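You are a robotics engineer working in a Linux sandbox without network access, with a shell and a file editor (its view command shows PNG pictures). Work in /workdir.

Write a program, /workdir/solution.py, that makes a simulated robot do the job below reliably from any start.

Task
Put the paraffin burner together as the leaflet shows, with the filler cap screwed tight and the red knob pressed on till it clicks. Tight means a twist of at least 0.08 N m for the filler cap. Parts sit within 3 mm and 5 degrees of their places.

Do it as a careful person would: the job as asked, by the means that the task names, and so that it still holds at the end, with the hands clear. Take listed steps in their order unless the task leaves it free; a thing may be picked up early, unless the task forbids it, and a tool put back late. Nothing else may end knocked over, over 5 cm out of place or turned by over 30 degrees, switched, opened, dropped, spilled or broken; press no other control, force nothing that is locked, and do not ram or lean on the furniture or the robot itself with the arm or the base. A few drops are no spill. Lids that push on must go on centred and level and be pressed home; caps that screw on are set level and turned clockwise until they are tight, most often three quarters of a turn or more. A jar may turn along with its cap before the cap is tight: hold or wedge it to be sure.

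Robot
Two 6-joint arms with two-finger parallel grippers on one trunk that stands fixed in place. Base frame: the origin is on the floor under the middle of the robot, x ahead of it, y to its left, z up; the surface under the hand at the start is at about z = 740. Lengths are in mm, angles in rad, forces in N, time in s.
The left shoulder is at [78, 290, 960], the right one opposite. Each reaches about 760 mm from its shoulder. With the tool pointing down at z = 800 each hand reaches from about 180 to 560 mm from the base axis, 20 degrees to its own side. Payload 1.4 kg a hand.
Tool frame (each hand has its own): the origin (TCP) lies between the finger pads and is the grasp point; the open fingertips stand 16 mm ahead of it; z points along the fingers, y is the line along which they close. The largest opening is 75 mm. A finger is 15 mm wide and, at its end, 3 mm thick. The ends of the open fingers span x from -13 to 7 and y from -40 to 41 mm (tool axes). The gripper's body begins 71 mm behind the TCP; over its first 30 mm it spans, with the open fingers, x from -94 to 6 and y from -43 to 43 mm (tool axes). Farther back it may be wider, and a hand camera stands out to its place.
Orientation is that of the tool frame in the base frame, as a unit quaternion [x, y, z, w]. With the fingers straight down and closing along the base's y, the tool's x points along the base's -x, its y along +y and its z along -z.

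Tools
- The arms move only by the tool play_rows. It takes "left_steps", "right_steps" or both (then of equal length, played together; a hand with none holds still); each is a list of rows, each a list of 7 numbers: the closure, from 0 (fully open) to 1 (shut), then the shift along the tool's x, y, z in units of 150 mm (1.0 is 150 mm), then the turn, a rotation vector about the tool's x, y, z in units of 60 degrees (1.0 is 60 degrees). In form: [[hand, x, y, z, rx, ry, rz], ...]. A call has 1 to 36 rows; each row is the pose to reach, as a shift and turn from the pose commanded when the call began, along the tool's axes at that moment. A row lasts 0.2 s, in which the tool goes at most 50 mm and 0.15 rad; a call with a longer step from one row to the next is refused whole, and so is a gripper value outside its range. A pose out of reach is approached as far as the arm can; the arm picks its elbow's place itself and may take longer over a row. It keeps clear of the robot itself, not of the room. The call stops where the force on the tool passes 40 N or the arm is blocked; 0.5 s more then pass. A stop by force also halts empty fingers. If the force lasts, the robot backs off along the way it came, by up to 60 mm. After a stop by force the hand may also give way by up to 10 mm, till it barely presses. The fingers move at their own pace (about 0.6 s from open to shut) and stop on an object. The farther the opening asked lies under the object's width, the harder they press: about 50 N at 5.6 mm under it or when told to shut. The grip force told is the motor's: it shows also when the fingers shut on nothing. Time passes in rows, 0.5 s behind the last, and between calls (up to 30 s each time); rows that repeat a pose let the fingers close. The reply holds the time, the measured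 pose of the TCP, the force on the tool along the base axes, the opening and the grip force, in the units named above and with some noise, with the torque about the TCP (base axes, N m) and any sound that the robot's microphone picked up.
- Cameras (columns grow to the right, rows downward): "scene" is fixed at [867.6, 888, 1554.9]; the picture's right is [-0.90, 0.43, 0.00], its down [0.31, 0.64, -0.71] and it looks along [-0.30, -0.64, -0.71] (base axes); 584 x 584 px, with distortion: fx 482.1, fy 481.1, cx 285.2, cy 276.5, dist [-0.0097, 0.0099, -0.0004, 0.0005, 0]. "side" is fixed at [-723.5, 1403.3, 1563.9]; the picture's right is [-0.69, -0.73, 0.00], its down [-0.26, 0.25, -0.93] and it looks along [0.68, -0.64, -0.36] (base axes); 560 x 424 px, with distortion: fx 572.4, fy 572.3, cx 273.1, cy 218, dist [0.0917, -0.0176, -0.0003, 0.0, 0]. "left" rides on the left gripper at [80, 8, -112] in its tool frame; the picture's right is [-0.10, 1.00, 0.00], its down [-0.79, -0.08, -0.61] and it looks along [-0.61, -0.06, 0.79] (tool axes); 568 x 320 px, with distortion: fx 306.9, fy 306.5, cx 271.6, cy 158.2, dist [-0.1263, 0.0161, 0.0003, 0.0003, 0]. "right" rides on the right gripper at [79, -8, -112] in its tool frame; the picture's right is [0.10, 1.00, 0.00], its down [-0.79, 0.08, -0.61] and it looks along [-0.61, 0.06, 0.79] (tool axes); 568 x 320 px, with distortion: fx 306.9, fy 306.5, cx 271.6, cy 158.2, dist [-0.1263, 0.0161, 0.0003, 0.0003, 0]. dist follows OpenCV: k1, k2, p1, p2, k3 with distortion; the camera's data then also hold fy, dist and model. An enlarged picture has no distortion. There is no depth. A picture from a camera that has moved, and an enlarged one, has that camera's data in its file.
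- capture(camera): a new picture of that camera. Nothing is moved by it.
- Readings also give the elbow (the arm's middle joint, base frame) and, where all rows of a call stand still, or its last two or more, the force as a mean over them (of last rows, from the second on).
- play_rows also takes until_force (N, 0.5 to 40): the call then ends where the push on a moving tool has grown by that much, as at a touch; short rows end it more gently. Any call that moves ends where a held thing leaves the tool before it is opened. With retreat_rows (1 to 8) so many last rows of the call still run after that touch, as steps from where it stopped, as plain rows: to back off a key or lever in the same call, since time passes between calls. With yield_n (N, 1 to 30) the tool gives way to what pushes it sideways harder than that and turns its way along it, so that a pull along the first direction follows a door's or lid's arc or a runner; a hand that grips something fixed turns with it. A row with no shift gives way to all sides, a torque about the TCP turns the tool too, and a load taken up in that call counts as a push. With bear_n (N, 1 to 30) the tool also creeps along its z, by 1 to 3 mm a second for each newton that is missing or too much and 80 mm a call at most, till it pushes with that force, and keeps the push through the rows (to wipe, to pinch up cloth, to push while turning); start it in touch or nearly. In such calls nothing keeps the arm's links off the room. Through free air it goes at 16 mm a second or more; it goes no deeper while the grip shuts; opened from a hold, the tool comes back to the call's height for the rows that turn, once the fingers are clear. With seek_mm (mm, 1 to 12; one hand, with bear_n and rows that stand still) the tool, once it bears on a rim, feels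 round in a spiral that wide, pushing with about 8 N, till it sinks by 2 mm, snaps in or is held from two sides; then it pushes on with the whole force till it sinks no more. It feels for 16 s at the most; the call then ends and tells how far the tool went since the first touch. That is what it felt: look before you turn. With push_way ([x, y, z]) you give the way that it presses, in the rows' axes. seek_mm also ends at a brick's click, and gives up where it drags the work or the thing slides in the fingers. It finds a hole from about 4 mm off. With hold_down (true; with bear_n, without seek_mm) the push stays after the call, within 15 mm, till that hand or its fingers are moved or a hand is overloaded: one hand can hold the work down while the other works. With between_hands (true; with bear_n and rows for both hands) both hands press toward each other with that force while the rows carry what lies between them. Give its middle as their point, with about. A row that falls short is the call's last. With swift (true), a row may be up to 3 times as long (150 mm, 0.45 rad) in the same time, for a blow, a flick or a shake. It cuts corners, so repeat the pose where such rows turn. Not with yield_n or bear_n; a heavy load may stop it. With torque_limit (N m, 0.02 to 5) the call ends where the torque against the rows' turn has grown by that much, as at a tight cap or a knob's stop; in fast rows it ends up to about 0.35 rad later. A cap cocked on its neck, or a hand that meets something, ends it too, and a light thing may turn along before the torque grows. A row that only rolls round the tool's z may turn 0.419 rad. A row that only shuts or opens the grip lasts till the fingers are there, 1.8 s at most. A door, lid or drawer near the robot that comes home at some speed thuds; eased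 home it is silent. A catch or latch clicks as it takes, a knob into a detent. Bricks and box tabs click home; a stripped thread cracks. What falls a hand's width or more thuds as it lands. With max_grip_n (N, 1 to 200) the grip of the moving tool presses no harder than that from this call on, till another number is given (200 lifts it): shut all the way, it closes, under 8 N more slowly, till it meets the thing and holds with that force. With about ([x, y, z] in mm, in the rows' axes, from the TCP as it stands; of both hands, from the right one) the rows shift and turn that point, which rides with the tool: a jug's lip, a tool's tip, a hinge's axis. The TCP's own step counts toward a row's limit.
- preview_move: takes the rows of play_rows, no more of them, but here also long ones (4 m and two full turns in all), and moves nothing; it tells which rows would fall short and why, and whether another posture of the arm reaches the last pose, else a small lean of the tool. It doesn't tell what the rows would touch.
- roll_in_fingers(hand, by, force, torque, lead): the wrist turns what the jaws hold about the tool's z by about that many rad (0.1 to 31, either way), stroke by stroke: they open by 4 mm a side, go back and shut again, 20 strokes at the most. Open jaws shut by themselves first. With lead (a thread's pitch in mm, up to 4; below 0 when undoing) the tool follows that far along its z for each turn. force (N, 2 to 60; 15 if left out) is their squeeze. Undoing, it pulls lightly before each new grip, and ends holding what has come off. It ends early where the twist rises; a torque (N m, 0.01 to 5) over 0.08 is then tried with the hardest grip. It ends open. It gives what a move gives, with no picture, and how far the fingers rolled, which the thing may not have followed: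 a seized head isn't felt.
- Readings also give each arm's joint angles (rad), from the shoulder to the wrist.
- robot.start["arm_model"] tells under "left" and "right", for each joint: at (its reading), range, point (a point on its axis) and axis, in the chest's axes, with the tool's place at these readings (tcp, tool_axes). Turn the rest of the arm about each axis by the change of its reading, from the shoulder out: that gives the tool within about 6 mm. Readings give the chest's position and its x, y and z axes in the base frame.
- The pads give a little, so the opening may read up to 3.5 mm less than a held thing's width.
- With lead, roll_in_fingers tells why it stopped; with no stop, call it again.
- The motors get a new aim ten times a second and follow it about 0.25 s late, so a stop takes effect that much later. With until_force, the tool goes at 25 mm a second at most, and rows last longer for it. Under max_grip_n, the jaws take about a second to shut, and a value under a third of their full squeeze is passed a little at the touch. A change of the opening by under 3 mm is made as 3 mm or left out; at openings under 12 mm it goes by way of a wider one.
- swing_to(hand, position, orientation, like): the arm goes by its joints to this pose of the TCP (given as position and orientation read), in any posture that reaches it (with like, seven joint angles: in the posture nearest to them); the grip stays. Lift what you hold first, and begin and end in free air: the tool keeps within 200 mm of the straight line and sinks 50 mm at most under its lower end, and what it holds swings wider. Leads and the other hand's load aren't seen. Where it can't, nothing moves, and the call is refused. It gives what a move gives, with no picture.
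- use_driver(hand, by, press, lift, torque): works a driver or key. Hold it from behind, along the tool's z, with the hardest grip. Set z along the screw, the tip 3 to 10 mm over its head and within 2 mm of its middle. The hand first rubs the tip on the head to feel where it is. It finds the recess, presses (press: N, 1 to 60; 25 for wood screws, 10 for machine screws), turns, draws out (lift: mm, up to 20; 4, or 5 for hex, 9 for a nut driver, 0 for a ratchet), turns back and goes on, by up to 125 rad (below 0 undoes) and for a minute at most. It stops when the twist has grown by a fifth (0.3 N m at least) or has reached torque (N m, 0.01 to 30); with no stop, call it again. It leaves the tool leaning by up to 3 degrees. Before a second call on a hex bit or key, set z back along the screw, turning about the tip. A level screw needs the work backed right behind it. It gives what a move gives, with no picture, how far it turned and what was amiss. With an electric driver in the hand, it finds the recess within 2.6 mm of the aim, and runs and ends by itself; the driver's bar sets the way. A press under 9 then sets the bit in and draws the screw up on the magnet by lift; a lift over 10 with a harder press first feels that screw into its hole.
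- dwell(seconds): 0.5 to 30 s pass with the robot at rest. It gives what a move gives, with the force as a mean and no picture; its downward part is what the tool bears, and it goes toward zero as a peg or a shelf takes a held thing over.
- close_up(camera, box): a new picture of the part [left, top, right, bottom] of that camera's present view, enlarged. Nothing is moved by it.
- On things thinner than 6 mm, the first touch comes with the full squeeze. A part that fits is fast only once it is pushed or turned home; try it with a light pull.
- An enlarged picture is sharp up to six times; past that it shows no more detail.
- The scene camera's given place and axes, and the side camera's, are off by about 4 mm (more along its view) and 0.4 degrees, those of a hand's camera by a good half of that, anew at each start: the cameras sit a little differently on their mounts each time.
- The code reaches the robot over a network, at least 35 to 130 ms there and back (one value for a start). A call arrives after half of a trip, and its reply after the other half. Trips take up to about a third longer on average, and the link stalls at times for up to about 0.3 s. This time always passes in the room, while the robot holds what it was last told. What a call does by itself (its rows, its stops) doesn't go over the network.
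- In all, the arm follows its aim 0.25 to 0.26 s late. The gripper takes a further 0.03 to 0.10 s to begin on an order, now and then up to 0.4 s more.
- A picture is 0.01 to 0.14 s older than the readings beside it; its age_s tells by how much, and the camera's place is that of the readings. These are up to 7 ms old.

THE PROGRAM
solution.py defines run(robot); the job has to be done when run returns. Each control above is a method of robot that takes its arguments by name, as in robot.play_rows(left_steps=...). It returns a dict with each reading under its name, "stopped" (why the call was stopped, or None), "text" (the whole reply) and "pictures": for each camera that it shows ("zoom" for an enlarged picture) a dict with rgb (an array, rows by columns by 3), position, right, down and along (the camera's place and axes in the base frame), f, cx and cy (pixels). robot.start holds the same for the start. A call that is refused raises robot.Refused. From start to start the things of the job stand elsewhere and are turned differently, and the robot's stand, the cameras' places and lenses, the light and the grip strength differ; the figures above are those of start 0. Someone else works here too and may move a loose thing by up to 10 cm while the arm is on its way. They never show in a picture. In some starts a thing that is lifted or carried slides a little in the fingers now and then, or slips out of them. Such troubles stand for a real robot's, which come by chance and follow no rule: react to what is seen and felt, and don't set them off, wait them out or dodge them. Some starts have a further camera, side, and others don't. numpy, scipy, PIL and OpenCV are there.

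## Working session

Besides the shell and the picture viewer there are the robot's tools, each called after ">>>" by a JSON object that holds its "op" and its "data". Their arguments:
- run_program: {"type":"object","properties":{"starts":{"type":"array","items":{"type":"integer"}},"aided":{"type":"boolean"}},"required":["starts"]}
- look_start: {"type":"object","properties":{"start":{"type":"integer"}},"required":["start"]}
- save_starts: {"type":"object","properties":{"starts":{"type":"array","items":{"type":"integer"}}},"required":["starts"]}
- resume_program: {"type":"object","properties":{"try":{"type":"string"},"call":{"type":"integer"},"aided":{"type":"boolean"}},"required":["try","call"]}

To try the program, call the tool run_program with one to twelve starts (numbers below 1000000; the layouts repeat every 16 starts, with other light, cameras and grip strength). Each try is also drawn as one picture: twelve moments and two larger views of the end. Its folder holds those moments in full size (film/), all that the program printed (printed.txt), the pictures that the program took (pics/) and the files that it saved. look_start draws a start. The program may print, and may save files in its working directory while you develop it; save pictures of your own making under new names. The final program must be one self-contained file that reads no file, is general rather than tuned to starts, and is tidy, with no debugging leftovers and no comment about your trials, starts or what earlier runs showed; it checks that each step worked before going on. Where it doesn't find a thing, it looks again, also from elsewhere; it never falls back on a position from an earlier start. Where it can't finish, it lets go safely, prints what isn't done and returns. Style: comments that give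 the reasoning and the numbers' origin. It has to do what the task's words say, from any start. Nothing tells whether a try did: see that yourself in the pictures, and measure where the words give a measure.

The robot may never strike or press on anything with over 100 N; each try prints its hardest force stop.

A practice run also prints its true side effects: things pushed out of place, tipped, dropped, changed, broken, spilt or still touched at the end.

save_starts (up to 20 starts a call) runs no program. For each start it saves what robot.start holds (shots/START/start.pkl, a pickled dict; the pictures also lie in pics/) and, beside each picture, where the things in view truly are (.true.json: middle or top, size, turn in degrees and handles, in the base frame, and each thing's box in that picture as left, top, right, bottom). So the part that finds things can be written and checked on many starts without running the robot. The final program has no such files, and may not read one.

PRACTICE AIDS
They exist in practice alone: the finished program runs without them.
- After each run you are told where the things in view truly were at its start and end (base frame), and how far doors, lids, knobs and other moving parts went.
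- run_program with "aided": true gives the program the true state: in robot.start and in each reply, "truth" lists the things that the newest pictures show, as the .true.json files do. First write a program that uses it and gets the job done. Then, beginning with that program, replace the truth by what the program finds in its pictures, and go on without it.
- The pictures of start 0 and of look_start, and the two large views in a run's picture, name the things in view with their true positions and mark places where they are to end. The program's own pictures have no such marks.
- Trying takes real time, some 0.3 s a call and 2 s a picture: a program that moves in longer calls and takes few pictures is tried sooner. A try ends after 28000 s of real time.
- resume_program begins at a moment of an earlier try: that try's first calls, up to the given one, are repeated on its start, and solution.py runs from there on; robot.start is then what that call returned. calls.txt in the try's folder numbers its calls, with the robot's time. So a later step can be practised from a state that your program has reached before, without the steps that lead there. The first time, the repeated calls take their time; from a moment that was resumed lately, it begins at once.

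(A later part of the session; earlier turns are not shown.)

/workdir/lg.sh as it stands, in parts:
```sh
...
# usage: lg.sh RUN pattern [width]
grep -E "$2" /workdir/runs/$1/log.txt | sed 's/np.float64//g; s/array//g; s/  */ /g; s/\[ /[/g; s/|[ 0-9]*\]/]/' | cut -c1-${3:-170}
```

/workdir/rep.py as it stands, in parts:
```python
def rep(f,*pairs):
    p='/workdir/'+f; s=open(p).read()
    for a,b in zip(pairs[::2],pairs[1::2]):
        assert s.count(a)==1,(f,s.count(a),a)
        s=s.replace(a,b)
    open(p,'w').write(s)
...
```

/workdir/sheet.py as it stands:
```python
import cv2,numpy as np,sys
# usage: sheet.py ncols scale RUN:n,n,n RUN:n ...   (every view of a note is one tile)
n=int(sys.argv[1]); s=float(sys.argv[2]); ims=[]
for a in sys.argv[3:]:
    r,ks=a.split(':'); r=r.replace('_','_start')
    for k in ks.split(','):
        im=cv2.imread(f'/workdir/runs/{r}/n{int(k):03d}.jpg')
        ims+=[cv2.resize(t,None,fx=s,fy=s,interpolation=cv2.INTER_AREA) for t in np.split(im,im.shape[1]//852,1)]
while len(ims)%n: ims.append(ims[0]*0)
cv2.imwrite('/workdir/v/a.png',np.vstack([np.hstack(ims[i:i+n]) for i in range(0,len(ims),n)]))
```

>>> {"op": "run_program", "data": {"starts": [97,99,101,105]}}

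```text
start 97: the program ran to its end; ended at 2813 s after 1087 calls; force stops 0; side effects: none; picture: runs/019_start97/film.png
truly, at the start (base frame, mm): paraffin burner tank middle [436.0, 219.0, 791.0], turned -52.0 degrees; burner wick middle [482.0, -118.0, 762.0], turned 156.0 degrees; burner collar middle [329.0, -26.0, 758.0], turned 84.0 degrees; narrow flame tube middle [392.0, -211.0, 773.0], turned -111.0 degrees; wide flame tube middle [627.0, 216.0, 780.0], turned 158.0 degrees; burner jacket middle [629.0, -431.0, 780.0], turned -62.0 degrees; flame spreader middle [756.0, -305.0, 754.0], turned -106.0 degrees; burner leg middle [442.0, -326.0, 819.0], turned -61.0 degrees; burner leg middle [466.0, -370.0, 819.0], turned -61.0 degrees; burner leg middle [491.0, -414.0, 819.0], turned -61.0 degrees; pot stand middle [653.0, 494.0, 753.0], turned 143.0 degrees; filler cap middle [430.0, -1.0, 749.0], turned 88.0 degrees; wick knob middle [528.0, -56.0, 749.0], turned -115.0 degrees; leg holder middle [466.0, -370.0, 756.0], turned -61.0 degrees
truly, at the end (base frame, mm): paraffin burner tank middle [436.0, 219.0, 791.0], turned -53.0 degrees; burner wick middle [435.0, 219.0, 817.0], turned -171.0 degrees; burner collar middle [435.0, 219.0, 813.0], turned 121.0 degrees; narrow flame tube middle [435.0, 219.0, 868.0], turned -67.0 degrees; wide flame tube middle [435.0, 220.0, 863.0], turned 169.0 degrees; burner jacket middle [435.0, 219.0, 857.0], turned 41.0 degrees; flame spreader middle [435.0, 219.0, 905.0], turned -48.0 degrees; burner leg middle [495.0, 264.0, 864.0], turned 30.0 degrees; burner leg middle [445.0, 146.0, 864.0], turned -2.0 degrees; burner leg middle [368.0, 248.0, 864.0], turned 15.0 degrees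; pot stand middle [435.0, 219.0, 933.0], turned 67.0 degrees; filler cap middle [386.0, 182.0, 807.0], turned -96.0 degrees; wick knob middle [493.0, 195.0, 811.0], turned -92.0 degrees; leg holder middle [464.0, -369.0, 756.0], turned -62.0 degrees
At the filler cap: the filler cap isn't home.
At the filler cap: the filler cap isn't home.
At the filler cap: the filler cap isn't home.
At the filler cap: the filler cap isn't home.
At the wide tube: the wide tube doesn't show in the fingers.
At the wide tube: the wide tube doesn't show in the fingers.
At the wide tube: the wide tube doesn't show in the fingers.
At the pot stand: the pot stand doesn't show in the fingers.
At the pot stand: the pot stand doesn't show in the fingers.
At the pot stand: the pot stand doesn't show in the fingers.
At the pot stand: the pot stand doesn't show in the fingers.
The burner is put together.

start 99: the program ran to its end; ended at 2955 s after 1126 calls; force stops 0; side effects: none; picture: runs/019_start99/film.png
truly, at the start (base frame, mm): paraffin burner tank middle [303.0, 526.0, 791.0], turned 34.0 degrees; burner wick middle [594.0, 398.0, 762.0], turned 129.0 degrees; burner collar middle [196.0, 275.0, 758.0], turned -118.0 degrees; narrow flame tube middle [752.0, 389.0, 773.0], turned 50.0 degrees; wide flame tube middle [7.0, 533.0, 780.0], turned -4.0 degrees; burner jacket middle [477.0, 395.0, 780.0], turned 11.0 degrees; flame spreader middle [395.0, 37.0, 754.0], turned -87.0 degrees; burner leg middle [549.0, 200.0, 819.0], turned -51.0 degrees; burner leg middle [581.0, 162.0, 819.0], turned -51.0 degrees; burner leg middle [613.0, 123.0, 819.0], turned -51.0 degrees; pot stand middle [102.0, 791.0, 753.0], turned 10.0 degrees; filler cap middle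 [87.0, 459.0, 749.0], turned -98.0 degrees; wick knob middle [243.0, 380.0, 749.0], turned 20.0 degrees; leg holder middle [581.0, 162.0, 756.0], turned -51.0 degrees; burner leaflet middle [540.0, 669.0, 873.0], turned -41.0 degrees
truly, at the end (base frame, mm): paraffin burner tank middle [306.0, 523.0, 791.0], turned 34.0 degrees; burner wick middle [306.0, 524.0, 817.0], turned 147.0 degrees; burner collar middle [306.0, 524.0, 813.0], turned -136.0 degrees; narrow flame tube middle [306.0, 524.0, 868.0], turned 57.0 degrees; wide flame tube middle [307.0, 525.0, 863.0], turned -50.0 degrees; burner jacket middle [307.0, 525.0, 857.0], turned 42.0 degrees; flame spreader middle [306.0, 524.0, 905.0], turned -4.0 degrees; burner leg middle [379.0, 528.0, 865.0], turned 15.0 degrees; burner leg middle [264.0, 585.0, 864.0], turned 20.0 degrees; burner leg middle [273.0, 457.0, 864.0], turned -13.0 degrees; pot stand middle [305.0, 524.0, 933.0], turned -86.0 degrees; filler cap middle [340.0, 472.0, 806.0], turned -135.0 degrees; wick knob middle [333.0, 579.0, 811.0], turned 29.0 degrees; burner leaflet middle [540.0, 669.0, 873.0], turned -41.0 degrees
At the filler cap: the filler cap isn't where it was.
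At the filler cap: the filler cap isn't where it was.
At the leg: the leg won't go into its place.
At the leg: the leg won't go into its place.
At the leg: the leg won't go into its place.
At the leg: the leg won't go into its place.
At the leg: the leg won't go into its place.
The burner is put together.

start 101: the program ran to its end; ended at 2371 s after 964 calls; force stops 0; side effects: none; picture: runs/019_start101/film.png
truly, at the start (base frame, mm): paraffin burner tank middle [574.0, 258.0, 791.0], turned 67.0 degrees; burner wick middle [628.0, 13.0, 762.0], turned 125.0 degrees; burner collar middle [692.0, -194.0, 758.0], turned -112.0 degrees; narrow flame tube middle [569.0, 106.0, 773.0], turned -179.0 degrees; wide flame tube middle [366.0, 188.0, 780.0], turned 155.0 degrees; burner jacket middle [775.0, -47.0, 780.0], turned -35.0 degrees; flame spreader middle [335.0, -56.0, 754.0], turned 119.0 degrees; burner leg middle [523.0, -213.0, 819.0], turned -102.0 degrees; burner leg middle [513.0, -262.0, 819.0], turned -102.0 degrees; burner leg middle [502.0, -310.0, 819.0], turned -102.0 degrees; pot stand middle [494.0, 598.0, 753.0], turned 154.0 degrees; filler cap middle [399.0, 395.0, 749.0], turned -62.0 degrees; wick knob middle [450.0, 41.0, 749.0], turned 72.0 degrees; leg holder middle [513.0, -262.0, 756.0], turned -102.0 degrees
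truly, at the end (base frame, mm): paraffin burner tank middle [573.0, 258.0, 791.0], turned 67.0 degrees; burner wick middle [574.0, 258.0, 817.0], turned 146.0 degrees; burner collar middle [574.0, 258.0, 813.0], turned 5.0 degrees; narrow flame tube middle [574.0, 258.0, 868.0], turned -162.0 degrees; wide flame tube middle [573.0, 258.0, 863.0], turned 171.0 degrees; burner jacket middle [573.0, 258.0, 857.0], turned 14.0 degrees; flame spreader middle [575.0, 259.0, 905.0], turned 168.0 degrees; burner leg middle [632.0, 303.0, 864.0], turned -84.0 degrees; burner leg middle [583.0, 185.0, 864.0], turned -49.0 degrees; burner leg middle [505.0, 287.0, 864.0], turned -25.0 degrees; pot stand middle [574.0, 258.0, 933.0], turned -173.0 degrees; filler cap middle [631.0, 235.0, 806.0], turned -85.0 degrees; wick knob middle [565.0, 320.0, 811.0], turned 109.0 degrees; leg holder middle [511.0, -256.0, 756.0], turned -102.0 degrees
The burner is put together.

start 105: the program crashed; ended at 2596 s after 996 calls; force stops 0; side effects: ps leg1 is still touched; picture: runs/019_start105/film.png
truly, at the start (base frame, mm): paraffin burner tank middle [568.0, 281.0, 791.0], turned -95.0 degrees; burner wick middle [331.0, 119.0, 762.0], turned -77.0 degrees; burner collar middle [763.0, -175.0, 758.0], turned -142.0 degrees; narrow flame tube middle [459.0, 139.0, 773.0], turned -6.0 degrees; wide flame tube middle [517.0, 474.0, 780.0], turned -17.0 degrees; burner jacket middle [688.0, -79.0, 780.0], turned 3.0 degrees; flame spreader middle [534.0, 128.0, 754.0], turned -112.0 degrees; burner leg middle [455.0, -96.0, 819.0], turned -72.0 degrees; burner leg middle [470.0, -144.0, 819.0], turned -72.0 degrees; burner leg middle [485.0, -192.0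, 819.0], turned -72.0 degrees; pot stand middle [404.0, 695.0, 753.0], turned -50.0 degrees; filler cap middle [420.0, 335.0, 749.0], turned 37.0 degrees; wick knob middle [412.0, 209.0, 749.0], turned 137.0 degrees; leg holder middle [470.0, -144.0, 756.0], turned -72.0 degrees
truly, at the end (base frame, mm): paraffin burner tank middle [586.0, 271.0, 791.0], turned -100.0 degrees; burner wick middle [585.0, 271.0, 817.0], turned -53.0 degrees; burner collar middle [584.0, 271.0, 813.0], turned -78.0 degrees; narrow flame tube middle [585.0, 271.0, 868.0], turned 10.0 degrees; wide flame tube middle [584.0, 271.0, 863.0], turned -43.0 degrees; burner jacket middle [584.0, 272.0, 857.0], turned 57.0 degrees; flame spreader middle [585.0, 272.0, 905.0], turned -99.0 degrees; burner leg middle [659.0, 259.0, 864.0], turned -61.0 degrees; burner leg middle [465.0, 326.0, 904.0], turned -50.0 degrees; burner leg middle [485.0, -190.0, 819.0], turned -72.0 degrees; pot stand middle [404.0, 695.0, 753.0], turned -50.0 degrees; filler cap middle [525.0, 281.0, 806.0], turned 25.0 degrees; wick knob middle [608.0, 213.0, 811.0], turned 153.0 degrees; leg holder middle [469.0, -142.0, 756.0], turned -72.0 degrees; burner leaflet middle [810.0, 345.0, 873.0], turned -90.0 degrees
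At the leg: the leg isn't home.
At the leg: the leg won't go into its place.
At the leg: the leg won't go into its place.
At the leg: the leg won't go into its place.
At the leg: the leg won't go into its place.
dev time limit
```

```bash
cd /workdir; for s in 97 99 101 105; do tail -1 runs/019_start$s/log.txt; done; python3 -c "
import pstats
p=pstats.Stats('runs/019_start101/prof.out'); p.sort_stats('cumtime').print_stats(45)" | grep -v "^$" | cut -c1-130 | sed 's#/workdir/##; s#/usr/[a-z/0-9.-]*packages/##' | tail -46
```

```text
[ 2813|5496  582] END rss 304
[ 2955|6179  528] END rss 277
[ 2371|4530  460] END rss 269
[ 2596|6589  669] END rss 269
   ncalls  tottime  percall  cumtime  percall filename:lineno(function)
        1    0.000    0.000 4529.425 4529.425 solution.py:1886(run)
        1    0.001    0.001 4509.298 4509.298 solution.py:1852(assemble)
    15964 4000.296    0.251 4000.296    0.251 {built-in method select.select}
       42    0.001    0.000 3934.842   93.687 solution.py:1829(step)
      637    0.056    0.000 3762.022    5.906 solution.py:792(play)
       12    0.001    0.000 2345.469  195.456 solution.py:1717(mount)
      460    0.013    0.000 2096.629    4.558 solution.py:817(go)
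  126/121    0.027    0.000 1596.039   13.190 solution.py:1168(travel)
       93    0.022    0.000 1131.136   12.163 solution.py:821(settle)
       71    0.292    0.004  858.044   12.085 solution.py:1190(face)
       12    0.001    0.000  758.162   63.180 solution.py:1690(insert)
       15    0.003    0.000  751.747   50.116 solution.py:1505(take)
       12    0.002    0.000  736.500   61.375 solution.py:1673(align)
5974/5698    0.009    0.000  709.661    0.125 {built-in method builtins.any}
       12    0.001    0.000  569.569   47.464 solution.py:1817(finish)
        1    0.001    0.001  536.787  536.787 solution.py:1751(screw)
       21    0.007    0.000  439.412   20.924 solution.py:1537(lower)
        1    0.001    0.001  429.667  429.667 solution.py:1331(search)
       26    0.004    0.000  364.014   14.001 solution.py:1159(park)
       52    0.001    0.000  363.001    6.981 solution.py:1166(<genexpr>)
       10    0.015    0.002  360.156   36.016 solution.py:1313(find)
       84    0.000    0.000  331.027    3.941 solution.py:1789(<genexpr>)
       74    0.003    0.000  331.027    4.473 solution.py:1775(tight)
       16    0.003    0.000  289.796   18.112 solution.py:1481(close_in)
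       14    0.000    0.000  267.721   19.123 solution.py:1622(check_tank)
      280    0.032    0.000  246.813    0.881 solution.py:1146(look)
      280    0.017    0.000  241.410    0.862 solution.py:865(picture)
     6119  107.037    0.017  239.033    0.039 solution.py:414(scan)
      148    0.006    0.000  238.430    1.611 solution.py:1629(anchored)
        3    0.001    0.000  190.724   63.575 solution.py:1571(set_down)
       48    0.010    0.000  174.185    3.629 solution.py:1645(sight)
       31    0.001    0.000  171.793    5.542 solution.py:837(approach)
      322    0.263    0.001  156.787    0.487 solution.py:451(locate)
       13    0.282    0.022  151.991   11.692 solution.py:476(sweep)
        1    0.000    0.000  144.789  144.789 solution.py:1253(calibrate)
       15    0.000    0.000  143.833    9.589 solution.py:1562(let_go)
       50    0.000    0.000  139.518    2.790 solution.py:861(fingers)
    37188    3.521    0.000  114.512    0.003 solution.py:321(edges)
    10262    1.664    0.000   86.290    0.008 solution.py:1026(gaps)
     1722    0.390    0.000   81.415    0.047 solution.py:1368(placing)
    15976    0.244    0.000   78.035    0.005 solution.py:1040(risk)
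     1221    1.765    0.001   74.977    0.061 solution.py:383(refine)
```

View /workdir/runs/019_start101/film.png

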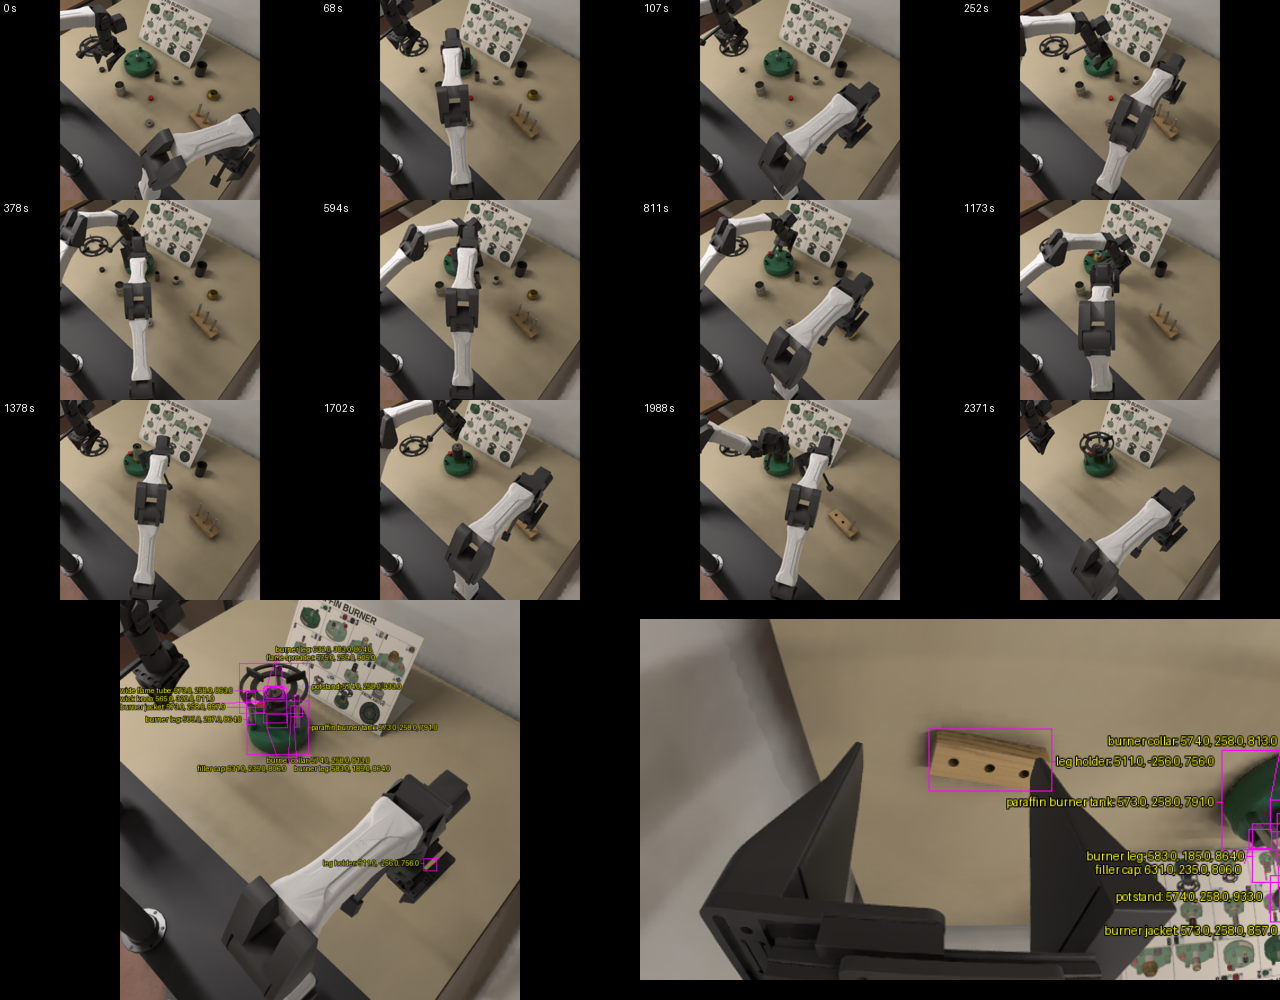

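```bash
cd /workdir && n=$(grep -n "plan leg" runs/019_start105/log.txt | head -1 | cut -d: -f1); tail -n +$n runs/019_start105/log.txt | grep -v "settle\|grasp miss" | sed 's/np.float64//g; s/array//g; s/  */ /g; s/\[ /[/g; s/|[ 0-9]*\]/]/; s/ F \[.*//; s/\] \[0, 0.*\]/]/' | cut -c1-150 | head -130
```

```text
[1724] plan leg 3.21 left 36.0 direct takes 0.92 mounts 2.28 direct 3.21
[1745] #126 see leg 0.67 149 0.46 [-0.97 -0.09 1.73] 20
[1748] #127 see leg 0.75 111 0.39 [0.16 2.1 0.77] 10
[1755] #128 see leg 0.69 146 0.61 [-0.57 -1.26 -0.81] 5
[1759] #129 see leg 0.69 146 0.48 [-0.43 -0.13 -0.35] 5
[1761] width 12.1 34.5 [-0.88 0.47 -0.75 -0. -0.01 0. ]
[1778] #130 cal 0.32 1194
[1778] #131 spot tank 0.22 858
[1778] #132 spot tank 0.13 756
[1793] #133 cal 0.34 1190
[1793] #134 spot tank 0.37 852
[1793] tank [573.35 282.94 739.91] -1.14 [0, 0, 0, 0, 0, 0, 0, 0, 0, 0, 0, 0, 0, 0, 1, 1, 1, 1, 1, 1, -1, -1, 1, 1] 159.71
[1821] #135 no tank 0.2 47 [1.64 -3.45 2.31]
[1821] #136 load leg 0.72 190 0.74 [-1.24 0.17 -0.03 0.02 0.6 -0. ]
[1826] #137 sight leg 0.39 756 [0.13 -0.08 1.18] 0.4 866 [-0.05 1.35 1.4 ] | part 0.37 181 dhold [-0.89 0.24 0.01 0.11 0.44 0. ]
[1826] off [-2.42 -1.98 20.55] tilt [0.77 0.91] sd [0.85 0.93 3. 0.59 0.66 0.01]
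[1838] #138 sight leg 0.39 120 [0.96 -6.07 2.97] 0.42 850 [-0.01 1.54 1.45] | part 0.58 161 dhold [1.76 -0.45 1.17 -0.13 0.25 0. ]
[1838] off [-3.87 4.32 2.65] tilt [-0.54 -0.26] sd [0.73 0.4 0.38 0.27 0.64 0.01]
[1843] #139 sight leg 0.38 116 [-0.08 -5.29 2.77] 0.42 856 [-0.07 1.45 1.37] | part 0.6 163 dhold [-0.88 0.02 0.25 0. 0.43 -0. ]
[1843] off [0. -0.86 4.62] tilt [0.24 0.46] sd [0.75 0.39 0.34 0.27 0.66 0.01]
[1860] at [-0.69 -0.07 26.86] tilt [0.33 0.02] push 0
[1861] at [-1.04 -0.34 23.31] tilt [0.45 0.08] push 0
[1862] at [-0.91 -0.12 22.98] tilt [0.22 0.1 ] push 0
[1863] at [-0.79 -0.52 20.67] tilt [0.22 0.09] push 0
[1864] at [-1.26 -0.75 15.9 ] tilt [0.39 0.17] push 0
[1865] at [-0.78 0.34 4.17] tilt [0.22 0.11] push 0
[1866] at [-0.44 -0.89 0.6 ] tilt [0.21 0.02] push 0
[1866] at [-1.15 0.07 0.58] tilt [0.33 0.11] push 0
[1867] at [-0.4 -1.22 0.13] tilt [0.16 0.03] push 0
[1867] #140 sight leg 0.41 310 [-1.68 -5.16 3.38] 0.43 797 [-0.21 1.23 1.66] | part 0.52 94 dhold [-0.29 1.22 0.38 -0.01 -0.44 -0. ]
[1867] off [-0.22 0.72 -24.11] tilt [-0.12 -0.05] sd [2.31 1.55 0.49 0.65 1.15 0.01]
[1872] #141 after leg 0.48 237 [0.19 -1.31 2.98] [-0.07 0.2 ]
[1872] TRUTH None
[1872] TROUBLE leg the leg isn't home
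[1872] plan leg 3.37 left 44.0 direct takes 0.91 mounts 2.16 direct 3.37
[1894] #142 see leg 0.67 149 0.22 [-3.75 -2.53 1.78] 20
[1899] #143 see leg 0.78 101 5.0 [0.75 2.75 1.89] 10
[1909] #144 see leg 0.76 150 0.59 [-0.74 -1.92 -0.72] 5
[1911] width 12.1 32.4 [1.58 1.54 -1.02 -0.06 0.11 -0.13]
[1926] #145 cal 0.35 1181
[1926] #146 spot tank 0.36 860
[1926] tank [574.15 286.45 739.86] -1.13 [0, 0, 0, 0, 0, 0, 0, 0, 0, 0, 0, 0, 0, 0, 1, 1, 1, 1, 1, 1, -1, -1, 1, 1, 1] 183.66
[1953] #147 sight leg 0.29 157 [1.12 0.49 0.63] 0.44 712 [-1.81 -0.47 2.12] | part 0.42 111 dhold [2.51 2.53 0.17 0.34 -0.52 0. ]
[1953] off [5.09 -11.45 17.14] tilt [-0.16 0.88] sd [5.21 0.69 0.27 0.34 2.31 0.01]
[1974] #148 sight leg 0.44 186 [3.13 -3.16 3.24] 0.34 726 [1.79 -2.64 2.25] | part 0.58 99 dhold [-1.02 -2.95 -0.07 -0.53 0.34 0. ]
[1974] off [6.82 -0.05 5.91] tilt [-1.66 0.18] sd [4.91 0.64 0.23 0.33 2.25 0.01]
[1991] #149 sight leg 0.34 181 [3.59 -2.31 3.25] 0.34 727 [2.29 -2.12 2.27] | part 0.59 105 dhold [2.06 -0.46 -0.03 -0.22 -0.63 -0. ]
[1991] off [6.24 2.5 6.96] tilt [-1.04 -0.82] sd [4.72 0.64 0.23 0.33 2.24 0.01]
[2008] #150 sight leg 0.36 185 [3.55 -1.97 3.28] 0.32 725 [1.77 -0.39 2.25] | part 0.82 65 dhold [0.12 0.62 0.06 0.2 -0.06 -0. ]
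[2008] off [1. -0.06 7.48] tilt [-0.06 -0.4 ] sd [5.86 0.28 0.24 0.23 2.75 0.01]
[2025] at [3.86 3.49 30.61] tilt [-0.7 -0.56] push 0
[2026] at [4.22 3.47 30.66] tilt [-0.82 -0.53] push 0
[2027] at [4.27 3.73 30.06] tilt [-0.82 -0.57] push 0
[2031] at [4.38 3.78 30.22] tilt [-0.73 -0.6 ] push 1
[2035] at [4.75 3.9 30.07] tilt [-0.87 -0.61] push 2
[2040] at [4.43 5.47 29.42] tilt [-0.74 -1.04] push 4
[2044] at [4.01 6.63 26.9 ] tilt [-0.9 -1.29] push 7
[2048] at [4.35 6.41 26.67] tilt [-0.91 -1.16] push 7
[2052] TROUBLE leg the leg won't go into its place
[2056] #151 cal 0.36 1168
[2056] tank [584.93 286.01 739.95] -1.02 [0, 0, 0, 0, 0, 0, 0, 0, 0, 0, 0, 0, 0, 0, 1, 1, 1, 1, 1, 1, -1, -1, 1, 1, 1, 2] 202.96
[2082] #152 no tank 0.08 99 [6.74 -4.52 4.28]
[2082] #153 load leg 0.72 112 0.74 [-2.43 -0.11 0.2 0.08 1.35 -0. ]
[2086] #154 sight leg 0.41 894 [-5.22 2.14 -0.77] 0.42 895 [-5.21 2.21 -0.74] | part 0.71 94 dhold [3.65 -0.78 0. 0. -0.01 -0. ]
[2086] off [-4.85 4.35 22.83] tilt [0.74 1.04] sd [1.71 1.87 3. 0.68 0.82 0.01]
[2106] #155 sight leg 0.31 202 [-1.54 -4.54 1.1 ] 0.42 862 [-5.14 2.08 -0.76] | part 0.66 112 dhold [-2.59 -0.14 -0.04 -0.06 1.41 0. ]
[2106] off [-9.12 -3.74 3.12] tilt [0.33 1.91] sd [0.65 0.43 0.21 0.29 0.74 0.01]
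[2123] #156 sight leg 0.3 231 [0.97 -6.84 1.85] 0.39 869 [-3.15 0.96 -1.05] | part 0.57 92 dhold [-1.16 0.24 0.04 0.11 0.84 0. ]
[2123] off [-7.66 -4.18 2.6 ] tilt [0.7 1.35] sd [0.82 0.6 0.23 0.36 0.87 0.01]
[2140] #157 sight leg 0.26 250 [4.46 -5.48 0.65] 0.35 875 [-0.28 -0.32 -1.07] | part 0.52 92 dhold [-0.37 0.2 0.18 0.14 0.76 0. ]
[2140] off [-2.99 -7.07 4.77] tilt [0.68 1.03] sd [0.79 0.59 0.24 0.36 0.84 0.01]
[2157] at [-0.43 1.23 27.33] tilt [0.23 -0.34] push 0
[2158] at [0.35 1.76 26.09] tilt [0.14 -0.36] push 0
[2159] at [0.78 1.42 26.39] tilt [0. -0.26] push 0
[2160] at [1.15 0.82 26.5 ] tilt [-0.14 -0.15] push 0
[2164] at [1.54 0.72 26.88] tilt [-0.33 -0.12] push 1
[2168] at [1.88 0.55 26.51] tilt [-0.4 0.04] push 2
[2173] at [1.94 0.99 26.32] tilt [-0.69 -0.15] push 4
[2177] at [1.69 1.26 25.37] tilt [-0.36 -0.17] push 7
[2180] TROUBLE leg the leg won't go into its place
[2186] #158 cal 0.34 1157
[2186] #159 spot tank 0.34 866
[2186] #160 spot tank 0.14 754
[2204] #161 cal 0.33 1193
[2204] #162 spot tank 0.1 781
[2204] #163 spot tank 0.07 1098
[2227] #164 cal 0.4 1009
[2227] tank [587.29 283.42 739.97] -1.09 [0, 0, 0, 0, 0, 0, 0, 0, 0, 0, 0, 0, 0, 0, 1, 1, 1, 1, 1, 1, -1, -1, 1, 1, 1, 2, 3] 226.5
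[2238] #165 sight leg 0.49 114 [1.08 -2.01 1.22] 0.4 891 [2.1 0.74 -0.48] | part 0.7 82 dhold [0.27 0.12 0.03 0.09 0.79 -0. ]
[2238] off [-8.99 -2.62 17.28] tilt [1.28 0.93] sd [1.02 0.52 0.27 0.32 0.99 0.01]
[2258] #166 sight leg 0.34 226 [1.11 -3.47 0.58] 0.39 881 [2.31 1.04 -0.34] | part 0.77 61 dhold [-2.67 0.37 0.19 0.23 1.73 0. ]
[2258] off [-9.54 -2.96 5.01] tilt [1.42 2.06] sd [1.29 0.79 0.37 0.42 1.01 0.01]
[2276] #167 sight leg 0.38 289 [2.3 -3.69 0.39] 0.39 880 [2.47 0.42 -0.35] | part 0.62 61 dhold [-1.03 0.37 0.66 0.27 1.76 0. ]
[2276] off [-10.17 -1.2 4.6 ] tilt [1.96 1.81] sd [1.46 0.92 0.51 0.47 1.19 0.01]
[2293] #168 sight leg 0.35 301 [2.42 -4.5 -0.59] 0.38 886 [3.25 -0.13 -0.39] | part 0.47 63 dhold [-1.76 0.3 1.82 0.17 0.69 0. ]
[2293] off [-9.05 -0.33 6.91] tilt [1.25 0.72] sd [1.56 1.03 0.51 0.5 1.13 0.01]
[2310] at [8.39 -6.7 36.95] tilt [-1.83 1.16] push 0
[2311] at [8.3 -6.67 37.15] tilt [-1.83 1.16] push 0
[2312] at [8.2 -6.65 36.95] tilt [-1.83 1.16] push 0
[2316] at [6.79 -5.94 37.76] tilt [-1.34 0.95] push 1
[2320] at [5.86 -5.25 35.66] tilt [-1.17 0.96] push 2
[2324] at [5.43 -5.17 32.78] tilt [-1.02 0.88] push 2
[2328] at [4.83 -4.3 29.67] tilt [-0.8 0.62] push 2
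[2332] at [5.21 -4.84 28.14] tilt [-0.91 0.66] push 2
[2336] at [5.39 -5.44 28.68] tilt [-0.99 0.7 ] push 2
[2341] at [4.94 -4.99 27.72] tilt [-0.69 0.68] push 4
[2345] at [4.24 -4.02 26.71] tilt [-0.87 0.51] push 7
[2350] at [4.27 -4.29 27.05] tilt [-0.94 0.49] push 7
[2353] TROUBLE leg the leg won't go into its place
[2356] #169 cal 0.31 1182
[2356] #170 spot tank 0.31 873
[2356] #171 spot tank 0.12 722
[2375] #172 cal 0.31 1233
[2375] #173 spot tank 0.31 890
[2375] #174 spot tank 0.08 1109
[2396] #175 cal 0.33 1196
[2396] #176 spot tank 0.31 886
[2396] #177 spot tank 0.11 726
[2418] #178 cal 0.47 633
[2418] tank [593.49 278.17 739.96] -1.2 [0, 0, 0, 0, 0, 0, 0, 0, 0, 0, 0, 0, 0, 0, 1, 1, 1, 1, 1, 1, -1, -1, 1, 1, 1, 2, 3, 4] 244.61
[2430] #179 sight leg 0.43 203 [-0.82 -2.13 0.74] 0.34 892 [0.57 -0.83 -0.24] | part 0.5 116 dhold [-4.06 -0.77 -0.21 -0.43 1.29 -0. ]
[2430] off [-13.62 -0.68 19.26] tilt [1.05 1.36] sd [0.47 0.39 0.47 0.27 0.63 0.01]
[2451] #180 sight leg 0.41 246 [-0.73 -2.54 -0. ] 0.36 893 [0.54 -1.04 -0.25] | part 0.67 149 dhold [-3.09 -0.03 -0.25 -0.05 0.86 -0. ]
[2451] off [-2.44 5.49 14.23] tilt [0.21 -0.84] sd [0.35 0.48 0.42 0.3 0.39 0.01]
[2468] #181 sight leg 0.4 256 [-1.26 -2.67 -0.2 ] 0.34 892 [0.56 -1.33 -0.2 ] | part 0.66 151 dhold [-2.99 0.09 0.31 0.06 1.76 0. ]
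[2468] off [-1.45 4.87 14.2 ] tilt [0.56 -0.12] sd [0.35 0.51 0.42 0.31 0.37 0.01]
[2486] #182 sight leg 0.36 277 [-1.03 -3.28 -1.5 ] 0.35 893 [0.51 -1.64 -0.32] | part 0.59 156 dhold [-0.68 0.17 0.97 0.17 1.67 0. ]
[2486] off [-1.59 5.43 15.99] tilt [0.76 -0.24] sd [0.37 0.52 0.41 0.32 0.39 0.01]
[2503] at [7.69 3.61 39.39] tilt [-1.82 -0.7 ] push 0
[2504] at [7.16 3.66 39.45] tilt [-1.76 -0.69] push 0
```

```bash
cd /workdir && python3 sheet.py 1 0.85 019_105:138,141,148,156
```

```text
(no output)
```

View /workdir/v/a.png

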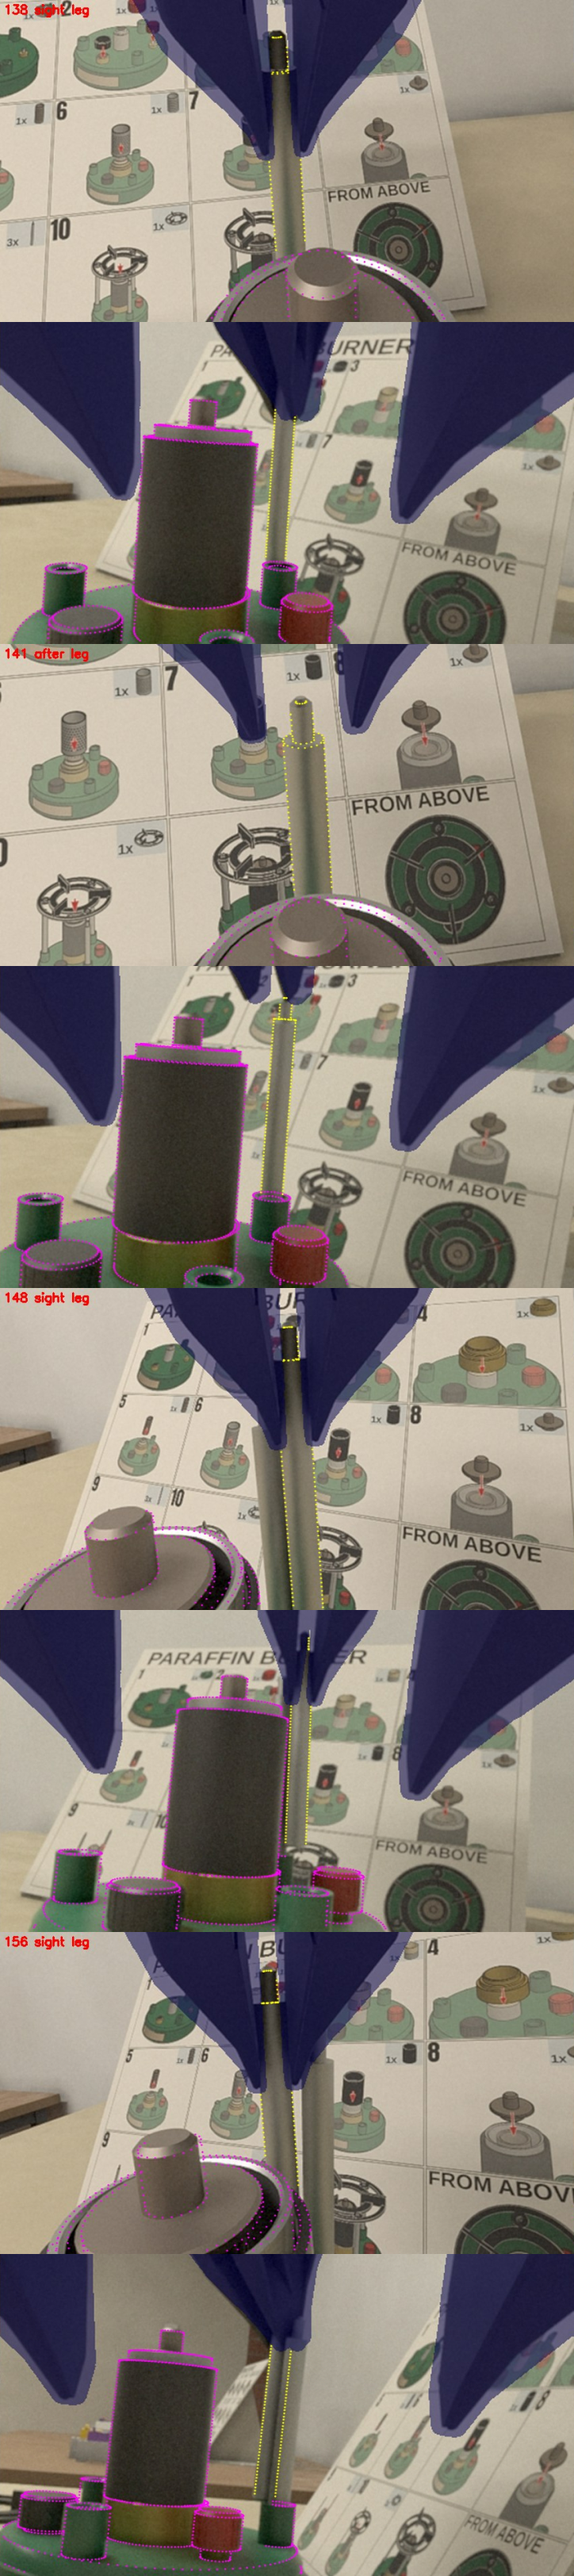

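```bash
cd /workdir && cat > lg.sh <<'E'
#!/bin/sh
# usage: lg.sh RUN pattern [width] [from sim time] [to]
awk -F'[[|]' -v a=${4:-0} -v b=${5:-99999} '$2+0>=a && $2+0<=b' /workdir/runs/$1/log.txt | grep -E "$2" | sed 's/np.float64//g; s/array//g; s/  */ /g; s/\[ /[/g; s/|[ 0-9]*\]/]/; s/ dq \[.*//; s/ \[0, 0.*, \([-0-9]*, [-0-9]*\)\]/ [\1]/' | cut -c1-${3:-170}
E
./lg.sh 019_start97 "TROUBLE|after|screw|plan" 130; ./lg.sh 019_start97 "sight (wide|pot)|no tank" 170; sed -n 40,200p dev.py | grep -n "^def"
```

```text
[328] plan knob 6.38 left 36.0 direct takes 3.6 mounts 0.73 direct 6.38
[441] #32 after knob 0.49 185 [-0.3 0.04 0.13] [0.35 -0.52]
[441] plan filler cap 5.33 left 10.0 direct takes 3.55 mounts 1.47 direct 5.33
[550] screw left 0.0 25
[629] #45 after filler cap 0.45 265 [-0.14 0.13 4.71] [-0.07 -0.33]
[629] TROUBLE filler cap the filler cap isn't home
[632] screw left 0.0 25
[711] #50 after filler cap 0.41 264 [0.11 0.44 3.35] [-0.81 -0.35]
[711] TROUBLE filler cap the filler cap isn't home
[714] screw left 0.0 25
[791] #55 after filler cap 0.41 264 [-0.08 0.51 2.32] [-0.24 -0.54]
[791] TROUBLE filler cap the filler cap isn't home
[795] screw left 0.0 25
[859] #60 after filler cap 0.41 264 [-0.1 0.25 2.32] [0.04 -0.6 ]
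[859] TROUBLE filler cap the filler cap isn't home
[863] screw left 0.0 25
[925] #65 after filler cap 0.4 265 [0.22 1.18 0.58] [-0.68 -0.46]
[925] plan wick 3.46 left 36.0 direct takes 0.89 mounts 0.92 direct 3.46
[1077] #74 after wick 0.56 301 [-0.53 0.08 -0.22] [0.4 0.07]
[1077] plan collar 4.35 left 0.0 direct takes 2.83 mounts 1.49 direct 4.35
[1191] #84 after collar 0.5 543 [-0.69 0.65 -0.08] [-0.01 -0.38]
[1191] plan narrow tube 3.26 left 44.0 direct takes 0.69 mounts 0.12 direct 3.26
[1308] #94 after narrow tube 0.46 295 [0.25 -0.04 -0. ] [-0.02 -0.06]
[1308] plan wide tube 2.86 left 36.0 direct takes 1.23 mounts 0.49 direct 2.86
[1400] TROUBLE wide tube the wide tube doesn't show in the fingers
[1431] TROUBLE wide tube the wide tube doesn't show in the fingers
[1464] TROUBLE wide tube the wide tube doesn't show in the fingers
[1503] plan wide tube 4.75 right 52.0 direct takes 0.68 mounts 3.5 direct 4.75
[1647] #123 after wide tube 0.4 378 [1.27 -0.31 -2.88] [0.01 -0.8 ]
[1647] plan jacket 6.77 right 52.0 direct takes 2.28 mounts 1.16 direct 6.77
[1820] #136 after jacket 0.4 318 [-0.44 -0.09 0.49] [-0.38 0.05]
[1820] plan spreader 19.39 right 52.0 direct takes 12.7 mounts 2.97 direct 19.39
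[1956] #146 after spreader 0.54 157 [0.03 -0.15 -0.71] [-0.08 -0.07]
[1956] plan leg 8.86 right 10.0 relay takes 0.81 mounts 0.34 direct inf
[2033] plan leg 1.02 left 10.0 direct takes 0.68 mounts 0.34 direct 1.02
[2146] #160 after leg 0.44 295 [0.11 1.83 -0.95] [0.19 0.14]
[2146] plan leg 3.05 right 36.0 direct takes 0.84 mounts 0.21 direct 3.05
[2256] #168 after leg 0.59 268 [0.23 -0.19 0.07] [0.05 0.12]
[2256] plan leg 4.01 right 44.0 direct takes 0.88 mounts 0.11 direct 4.01
[2382] #177 after leg 0.63 260 [-0.15 0.26 0.42] [0.11 0.04]
[2382] plan pot stand 9.85 left 36.0 direct takes 7.64 mounts 0.46 direct 9.85
[2476] TROUBLE pot stand the pot stand doesn't show in the fingers
[2503] TROUBLE pot stand the pot stand doesn't show in the fingers
[2531] TROUBLE pot stand the pot stand doesn't show in the fingers
[2559] TROUBLE pot stand the pot stand doesn't show in the fingers
[2629] plan pot stand 10.93 right 44.0 direct takes 6.89 mounts 2.35 direct 10.93
[2794] #200 after pot stand 0.3 2215 [0.81 0.54 0.88] [-0.28 0.11]
[1390] #100 no tank 0.78 12 [1.37 1.36 0.88]
[1390] #102 sight wide tube 0.78 12 [1.37 1.36 0.88] 0.32 85 [1.8 -3.38 -2.88] | part 0.0 0 dhold [0. -0. -0. -0. 0. -0.]
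[1422] #104 no tank 0.76 9 [1.22 1.06 0.61]
[1422] #106 sight wide tube 0.76 9 [1.22 1.06 0.61] 0.31 79 [1.53 -2.95 -2.78] | part 0.0 0 dhold [-0. -0. -0. 0. 0. 0.]
[1453] #108 no tank 0.81 11 [1.25 1.08 0.71]
[1453] #110 sight wide tube 0.81 11 [1.25 1.08 0.71] 0.3 78 [1.54 -3.04 -2.9 ] | part 0.0 0 dhold [0. 0. 0. 0. 0. 0.]
[1578] #116 no tank 0.0 0 [-0. 0. -0.]
[1578] #118 sight wide tube 0.0 0 [-0. 0. -0.] 0.56 928 [-1.24 2.21 -1.58] | part 0.64 104 dhold [0.87 1.2 -1.59 0.23 0.16 0. ]
[1610] #119 no tank 0.7 49 [0.18 -0.62 1.69]
[1610] #121 sight wide tube 0.7 49 [0.18 -0.62 1.69] 0.56 671 [-1.11 2.16 -1.59] | part 0.67 173 dhold [0.18 0.91 -1. -0.01 0.24 0. ]
[1641] #122 sight wide tube 0.67 202 [1. -1.2 1.34] 0.55 573 [-0.95 2.24 -1.56] | part 0.6 212 dhold [-0.34 0.04 0.06 0.3 0.12 0. ]
[1709] #128 no tank 0.0 0 [-0. 0. -0.]
[1742] #131 no tank 0.0 0 [1.8 6.84 10. ]
[2472] #182 sight pot stand 0.59 383 [-0. 0.59 0.49] 0.49 586 [-1.83 0.52 0.07] | part 0.17 1847 dhold [5.9 -0.34 -3.13 -0.08 -0.18 0.15]
[2499] #184 sight pot stand 0.6 382 [-0.17 0.6 0.44] 0.5 579 [-1.7 0.74 0.16] | part 0.17 1833 dhold [3.46 -0.26 -3.4 -0.03 -0.42 -0.24]
[2526] #186 sight pot stand 0.58 395 [-0.12 0.59 0.55] 0.5 580 [-1.65 0.76 0.04] | part 0.15 1811 dhold [-0.74 -0.45 -4.11 0.01 -0.05 0.02]
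[2555] #188 sight pot stand 0.58 400 [0.03 0.67 0.61] 0.51 574 [-1.84 0.7 0.15] | part 0.15 1834 dhold [1.91 -0.08 -3.94 -0.03 -0.07 0.02]
[2702] #194 sight pot stand 0.31 411 [4.55 -1.59 1.31] 0.47 492 [1.74 -0.07 0.17] | part 0.31 1855 dhold [-2.01 0.75 0.18 -0.14 0.39 0.24]
[2725] #195 sight pot stand 0.33 365 [2.41 -0.02 4.18] 0.47 472 [2.14 -0.28 0.61] | part 0.25 1848 dhold [-0.74 0.79 0.24 0.1 0.4 -0.42]
[2742] #196 sight pot stand 0.32 468 [2.6 0.05 1.32] 0.48 476 [2.39 -0.39 0.67] | part 0.34 1855 dhold [1.3 -2.27 -0.7 0.1 -0.39 0.29]
[2755] #197 sight pot stand 0.33 353 [2.88 -0.1 3.7 ] 0.49 454 [1.89 -0.16 0.29] | part 0.26 1851 dhold [-1.42 2.21 0.64 -0.21 0.26 -0.31]
[2777] #198 sight pot stand 0.28 422 [3.21 1.24 1.22] 0.35 401 [0.86 -0.33 0.43] | part 0.29 1797 dhold [-1.33 -1.59 -1.38 0.36 -0.39 -0.04]
[2786] #199 sight pot stand 0.28 429 [2.72 0.55 2.76] 0.42 443 [0.96 -0.33 0.33] | part 0.32 1764 dhold [1.09 0.4 1.92 -0.11 -0.52 -0.22]
1:def bundle(make,par,free,obs,reach=.5,iters=6,verbose=True,prior=None):
32:def edge_stats(shape,obs,reach=.6):
46:def mkshape(d): return Shape(**d)
47:def load_note(run,n):
56:def notes(run): return sorted(int(f[-7:-4]) for f in glob.glob(f'/workdir/runs/{run}/n*.pkl'))
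57:def drop(view,name):
60:def edges_id(view,shape,T,sp):
```

```bash
cd /workdir && ./lg.sh 019_start99 "TROUBLE|after|screw|plan" 130;  ./lg.sh 019_start101 "TROUBLE|after|screw" 130; ./lg.sh 019_start105 "TROUBLE|after|screw" 130 0 1800
```

```text
[477] plan knob 5.24 left -12.0 direct takes 3.52 mounts 0.63 direct 5.24
[593] #36 after knob 0.5 179 [0.02 -0.06 0.18] [-0.11 -0.23]
[593] plan filler cap 6.43 left -12.0 direct takes 4.3 mounts 1.47 direct 6.43
[639] TROUBLE filler cap the filler cap isn't where it was
[692] plan filler cap 6.67 left -12.0 direct takes 4.36 mounts 1.47 direct 6.67
[717] TROUBLE filler cap the filler cap isn't where it was
[770] plan filler cap 6.36 left -12.0 direct takes 4.3 mounts 1.47 direct 6.36
[880] screw left 0.0 25
[1076] #58 after filler cap 0.46 254 [0.11 0.08 0.01] [-0.34 -0.05]
[1076] plan wick 2.45 left 20.0 direct takes 1.19 mounts 0.88 direct 2.45
[1178] #67 after wick 0.52 317 [0.25 0.31 0.23] [0.34 -0.12]
[1178] plan collar 7.14 left -25.0 direct takes 3.44 mounts 1.53 direct 7.14
[1336] #82 after collar 0.53 537 [0.01 1.01 -0.09] [-0.31 0.1 ]
[1336] plan narrow tube 6.54 left 60.0 direct takes 2.12 mounts 0.1 direct 6.54
[1454] #92 after narrow tube 0.86 101 [0.23 -0.16 0.15] [0.23 0.08]
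[1454] plan wide tube 1.28 left 10.0 direct takes 0.93 mounts 0.35 direct 1.28
[1592] #101 after wide tube 0.56 389 [0.65 0.51 0.15] [-0.32 0.03]
[1592] plan jacket 2.41 left 10.0 direct takes 1.39 mounts 1.02 direct 2.41
[1730] #110 after jacket 0.55 371 [0.5 0.36 0.53] [-0.02 -0.04]
[1730] plan spreader 5.79 left 0.0 direct takes 2.95 mounts 2.84 direct 5.79
[1856] #118 after spreader 0.58 191 [0.06 -0.08 -0.22] [0.07 0.02]
[1856] plan leg 1.29 left 20.0 direct takes 0.84 mounts 0.14 direct 1.29
[1954] #126 after leg 0.63 280 [0.49 0.01 -0.19] [-0.22 0.12]
[1954] plan leg 1.79 left 28.0 direct takes 0.89 mounts 0.15 direct 1.79
[2070] TROUBLE leg the leg won't go into its place
[2125] TROUBLE leg the leg won't go into its place
[2262] TROUBLE leg the leg won't go into its place
[2397] TROUBLE leg the leg won't go into its place
[2469] plan leg 8.82 left 10.0 direct takes 0.68 mounts 8.15 direct 8.82
[2590] #158 after leg 0.75 277 [-0.47 0.06 -0.4 ] [0.04 0.09]
[2590] plan leg 2.72 left 36.0 direct takes 1.1 mounts 0.11 direct 2.72
[2751] TROUBLE leg the leg won't go into its place
[2798] #173 after leg 0.66 259 [0.01 -0.13 -0.23] [0.04 0.15]
[2798] plan pot stand 5.88 left 0.0 direct takes 4.44 mounts 0.4 direct 5.88
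[2935] #184 after pot stand 0.22 1741 [0.24 0.51 -0.31] [-0.12 -0.04]
[419] #31 after knob 0.56 215 [-0.06 0.03 0.14] [-0.14 0.33]
[551] screw left 28.0 9
[799] #45 after filler cap 0.55 242 [-0.05 -0.12 -0.06] [-0.09 0.42]
[917] #55 after wick 0.43 307 [-0.18 -0.36 0.07] [0.03 0.06]
[1133] #70 after collar 0.39 548 [-0.46 -0.7 -0.05] [-0.34 0.53]
[1252] #80 after narrow tube 0.5 278 [-0.57 0.48 0.1 ] [0.16 0.04]
[1363] #89 after wide tube 0.4 440 [-0.52 -0.35 -0.09] [0.26 0.36]
[1576] #104 after jacket 0.38 364 [0.01 -1.19 0.4 ] [-0.32 0.9 ]
[1689] #112 after spreader 0.42 185 [0.43 0.17 0.08] [0.45 0.34]
[1872] #123 after leg 0.65 230 [1.78 -1.01 0.35] [-0.28 0.12]
[2037] #134 after leg 0.53 231 [-0.88 0.58 1.76] [0.18 -0.14]
[2228] #148 after leg 0.47 297 [0.6 -0.32 0.63] [0.05 0.22]
[2352] #158 after pot stand 0.3 2078 [-1.24 0.58 0.91] [0.18 0.23]
[537] #38 after knob 0.54 211 [0.01 -0.01 0.08] [-0.03 -0.26]
[638] screw left 10.0 23
[851] #52 after filler cap 0.5 257 [-0.09 0.17 0.16] [0.5 -0.77]
[959] #60 after wick 0.52 326 [0.02 0.02 0.02] [0.02 0.19]
[1166] #76 after collar 0.48 565 [1.4 0.32 -0.18] [-0.07 -0.3 ]
[1265] #85 after narrow tube 0.5 276 [0.18 -0.23 -0.01] [-0.3 -0.55]
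[1368] #95 after wide tube 0.41 441 [0.28 -0.47 -0.12] [-0.26 -0.22]
[1604] #112 after jacket 0.52 389 [-0.16 -1.22 0.45] [-0.24 0.3 ]
[1724] #125 after spreader 0.48 169 [-0.83 -0.3 -0.71] [-0.29 -0.31]
```

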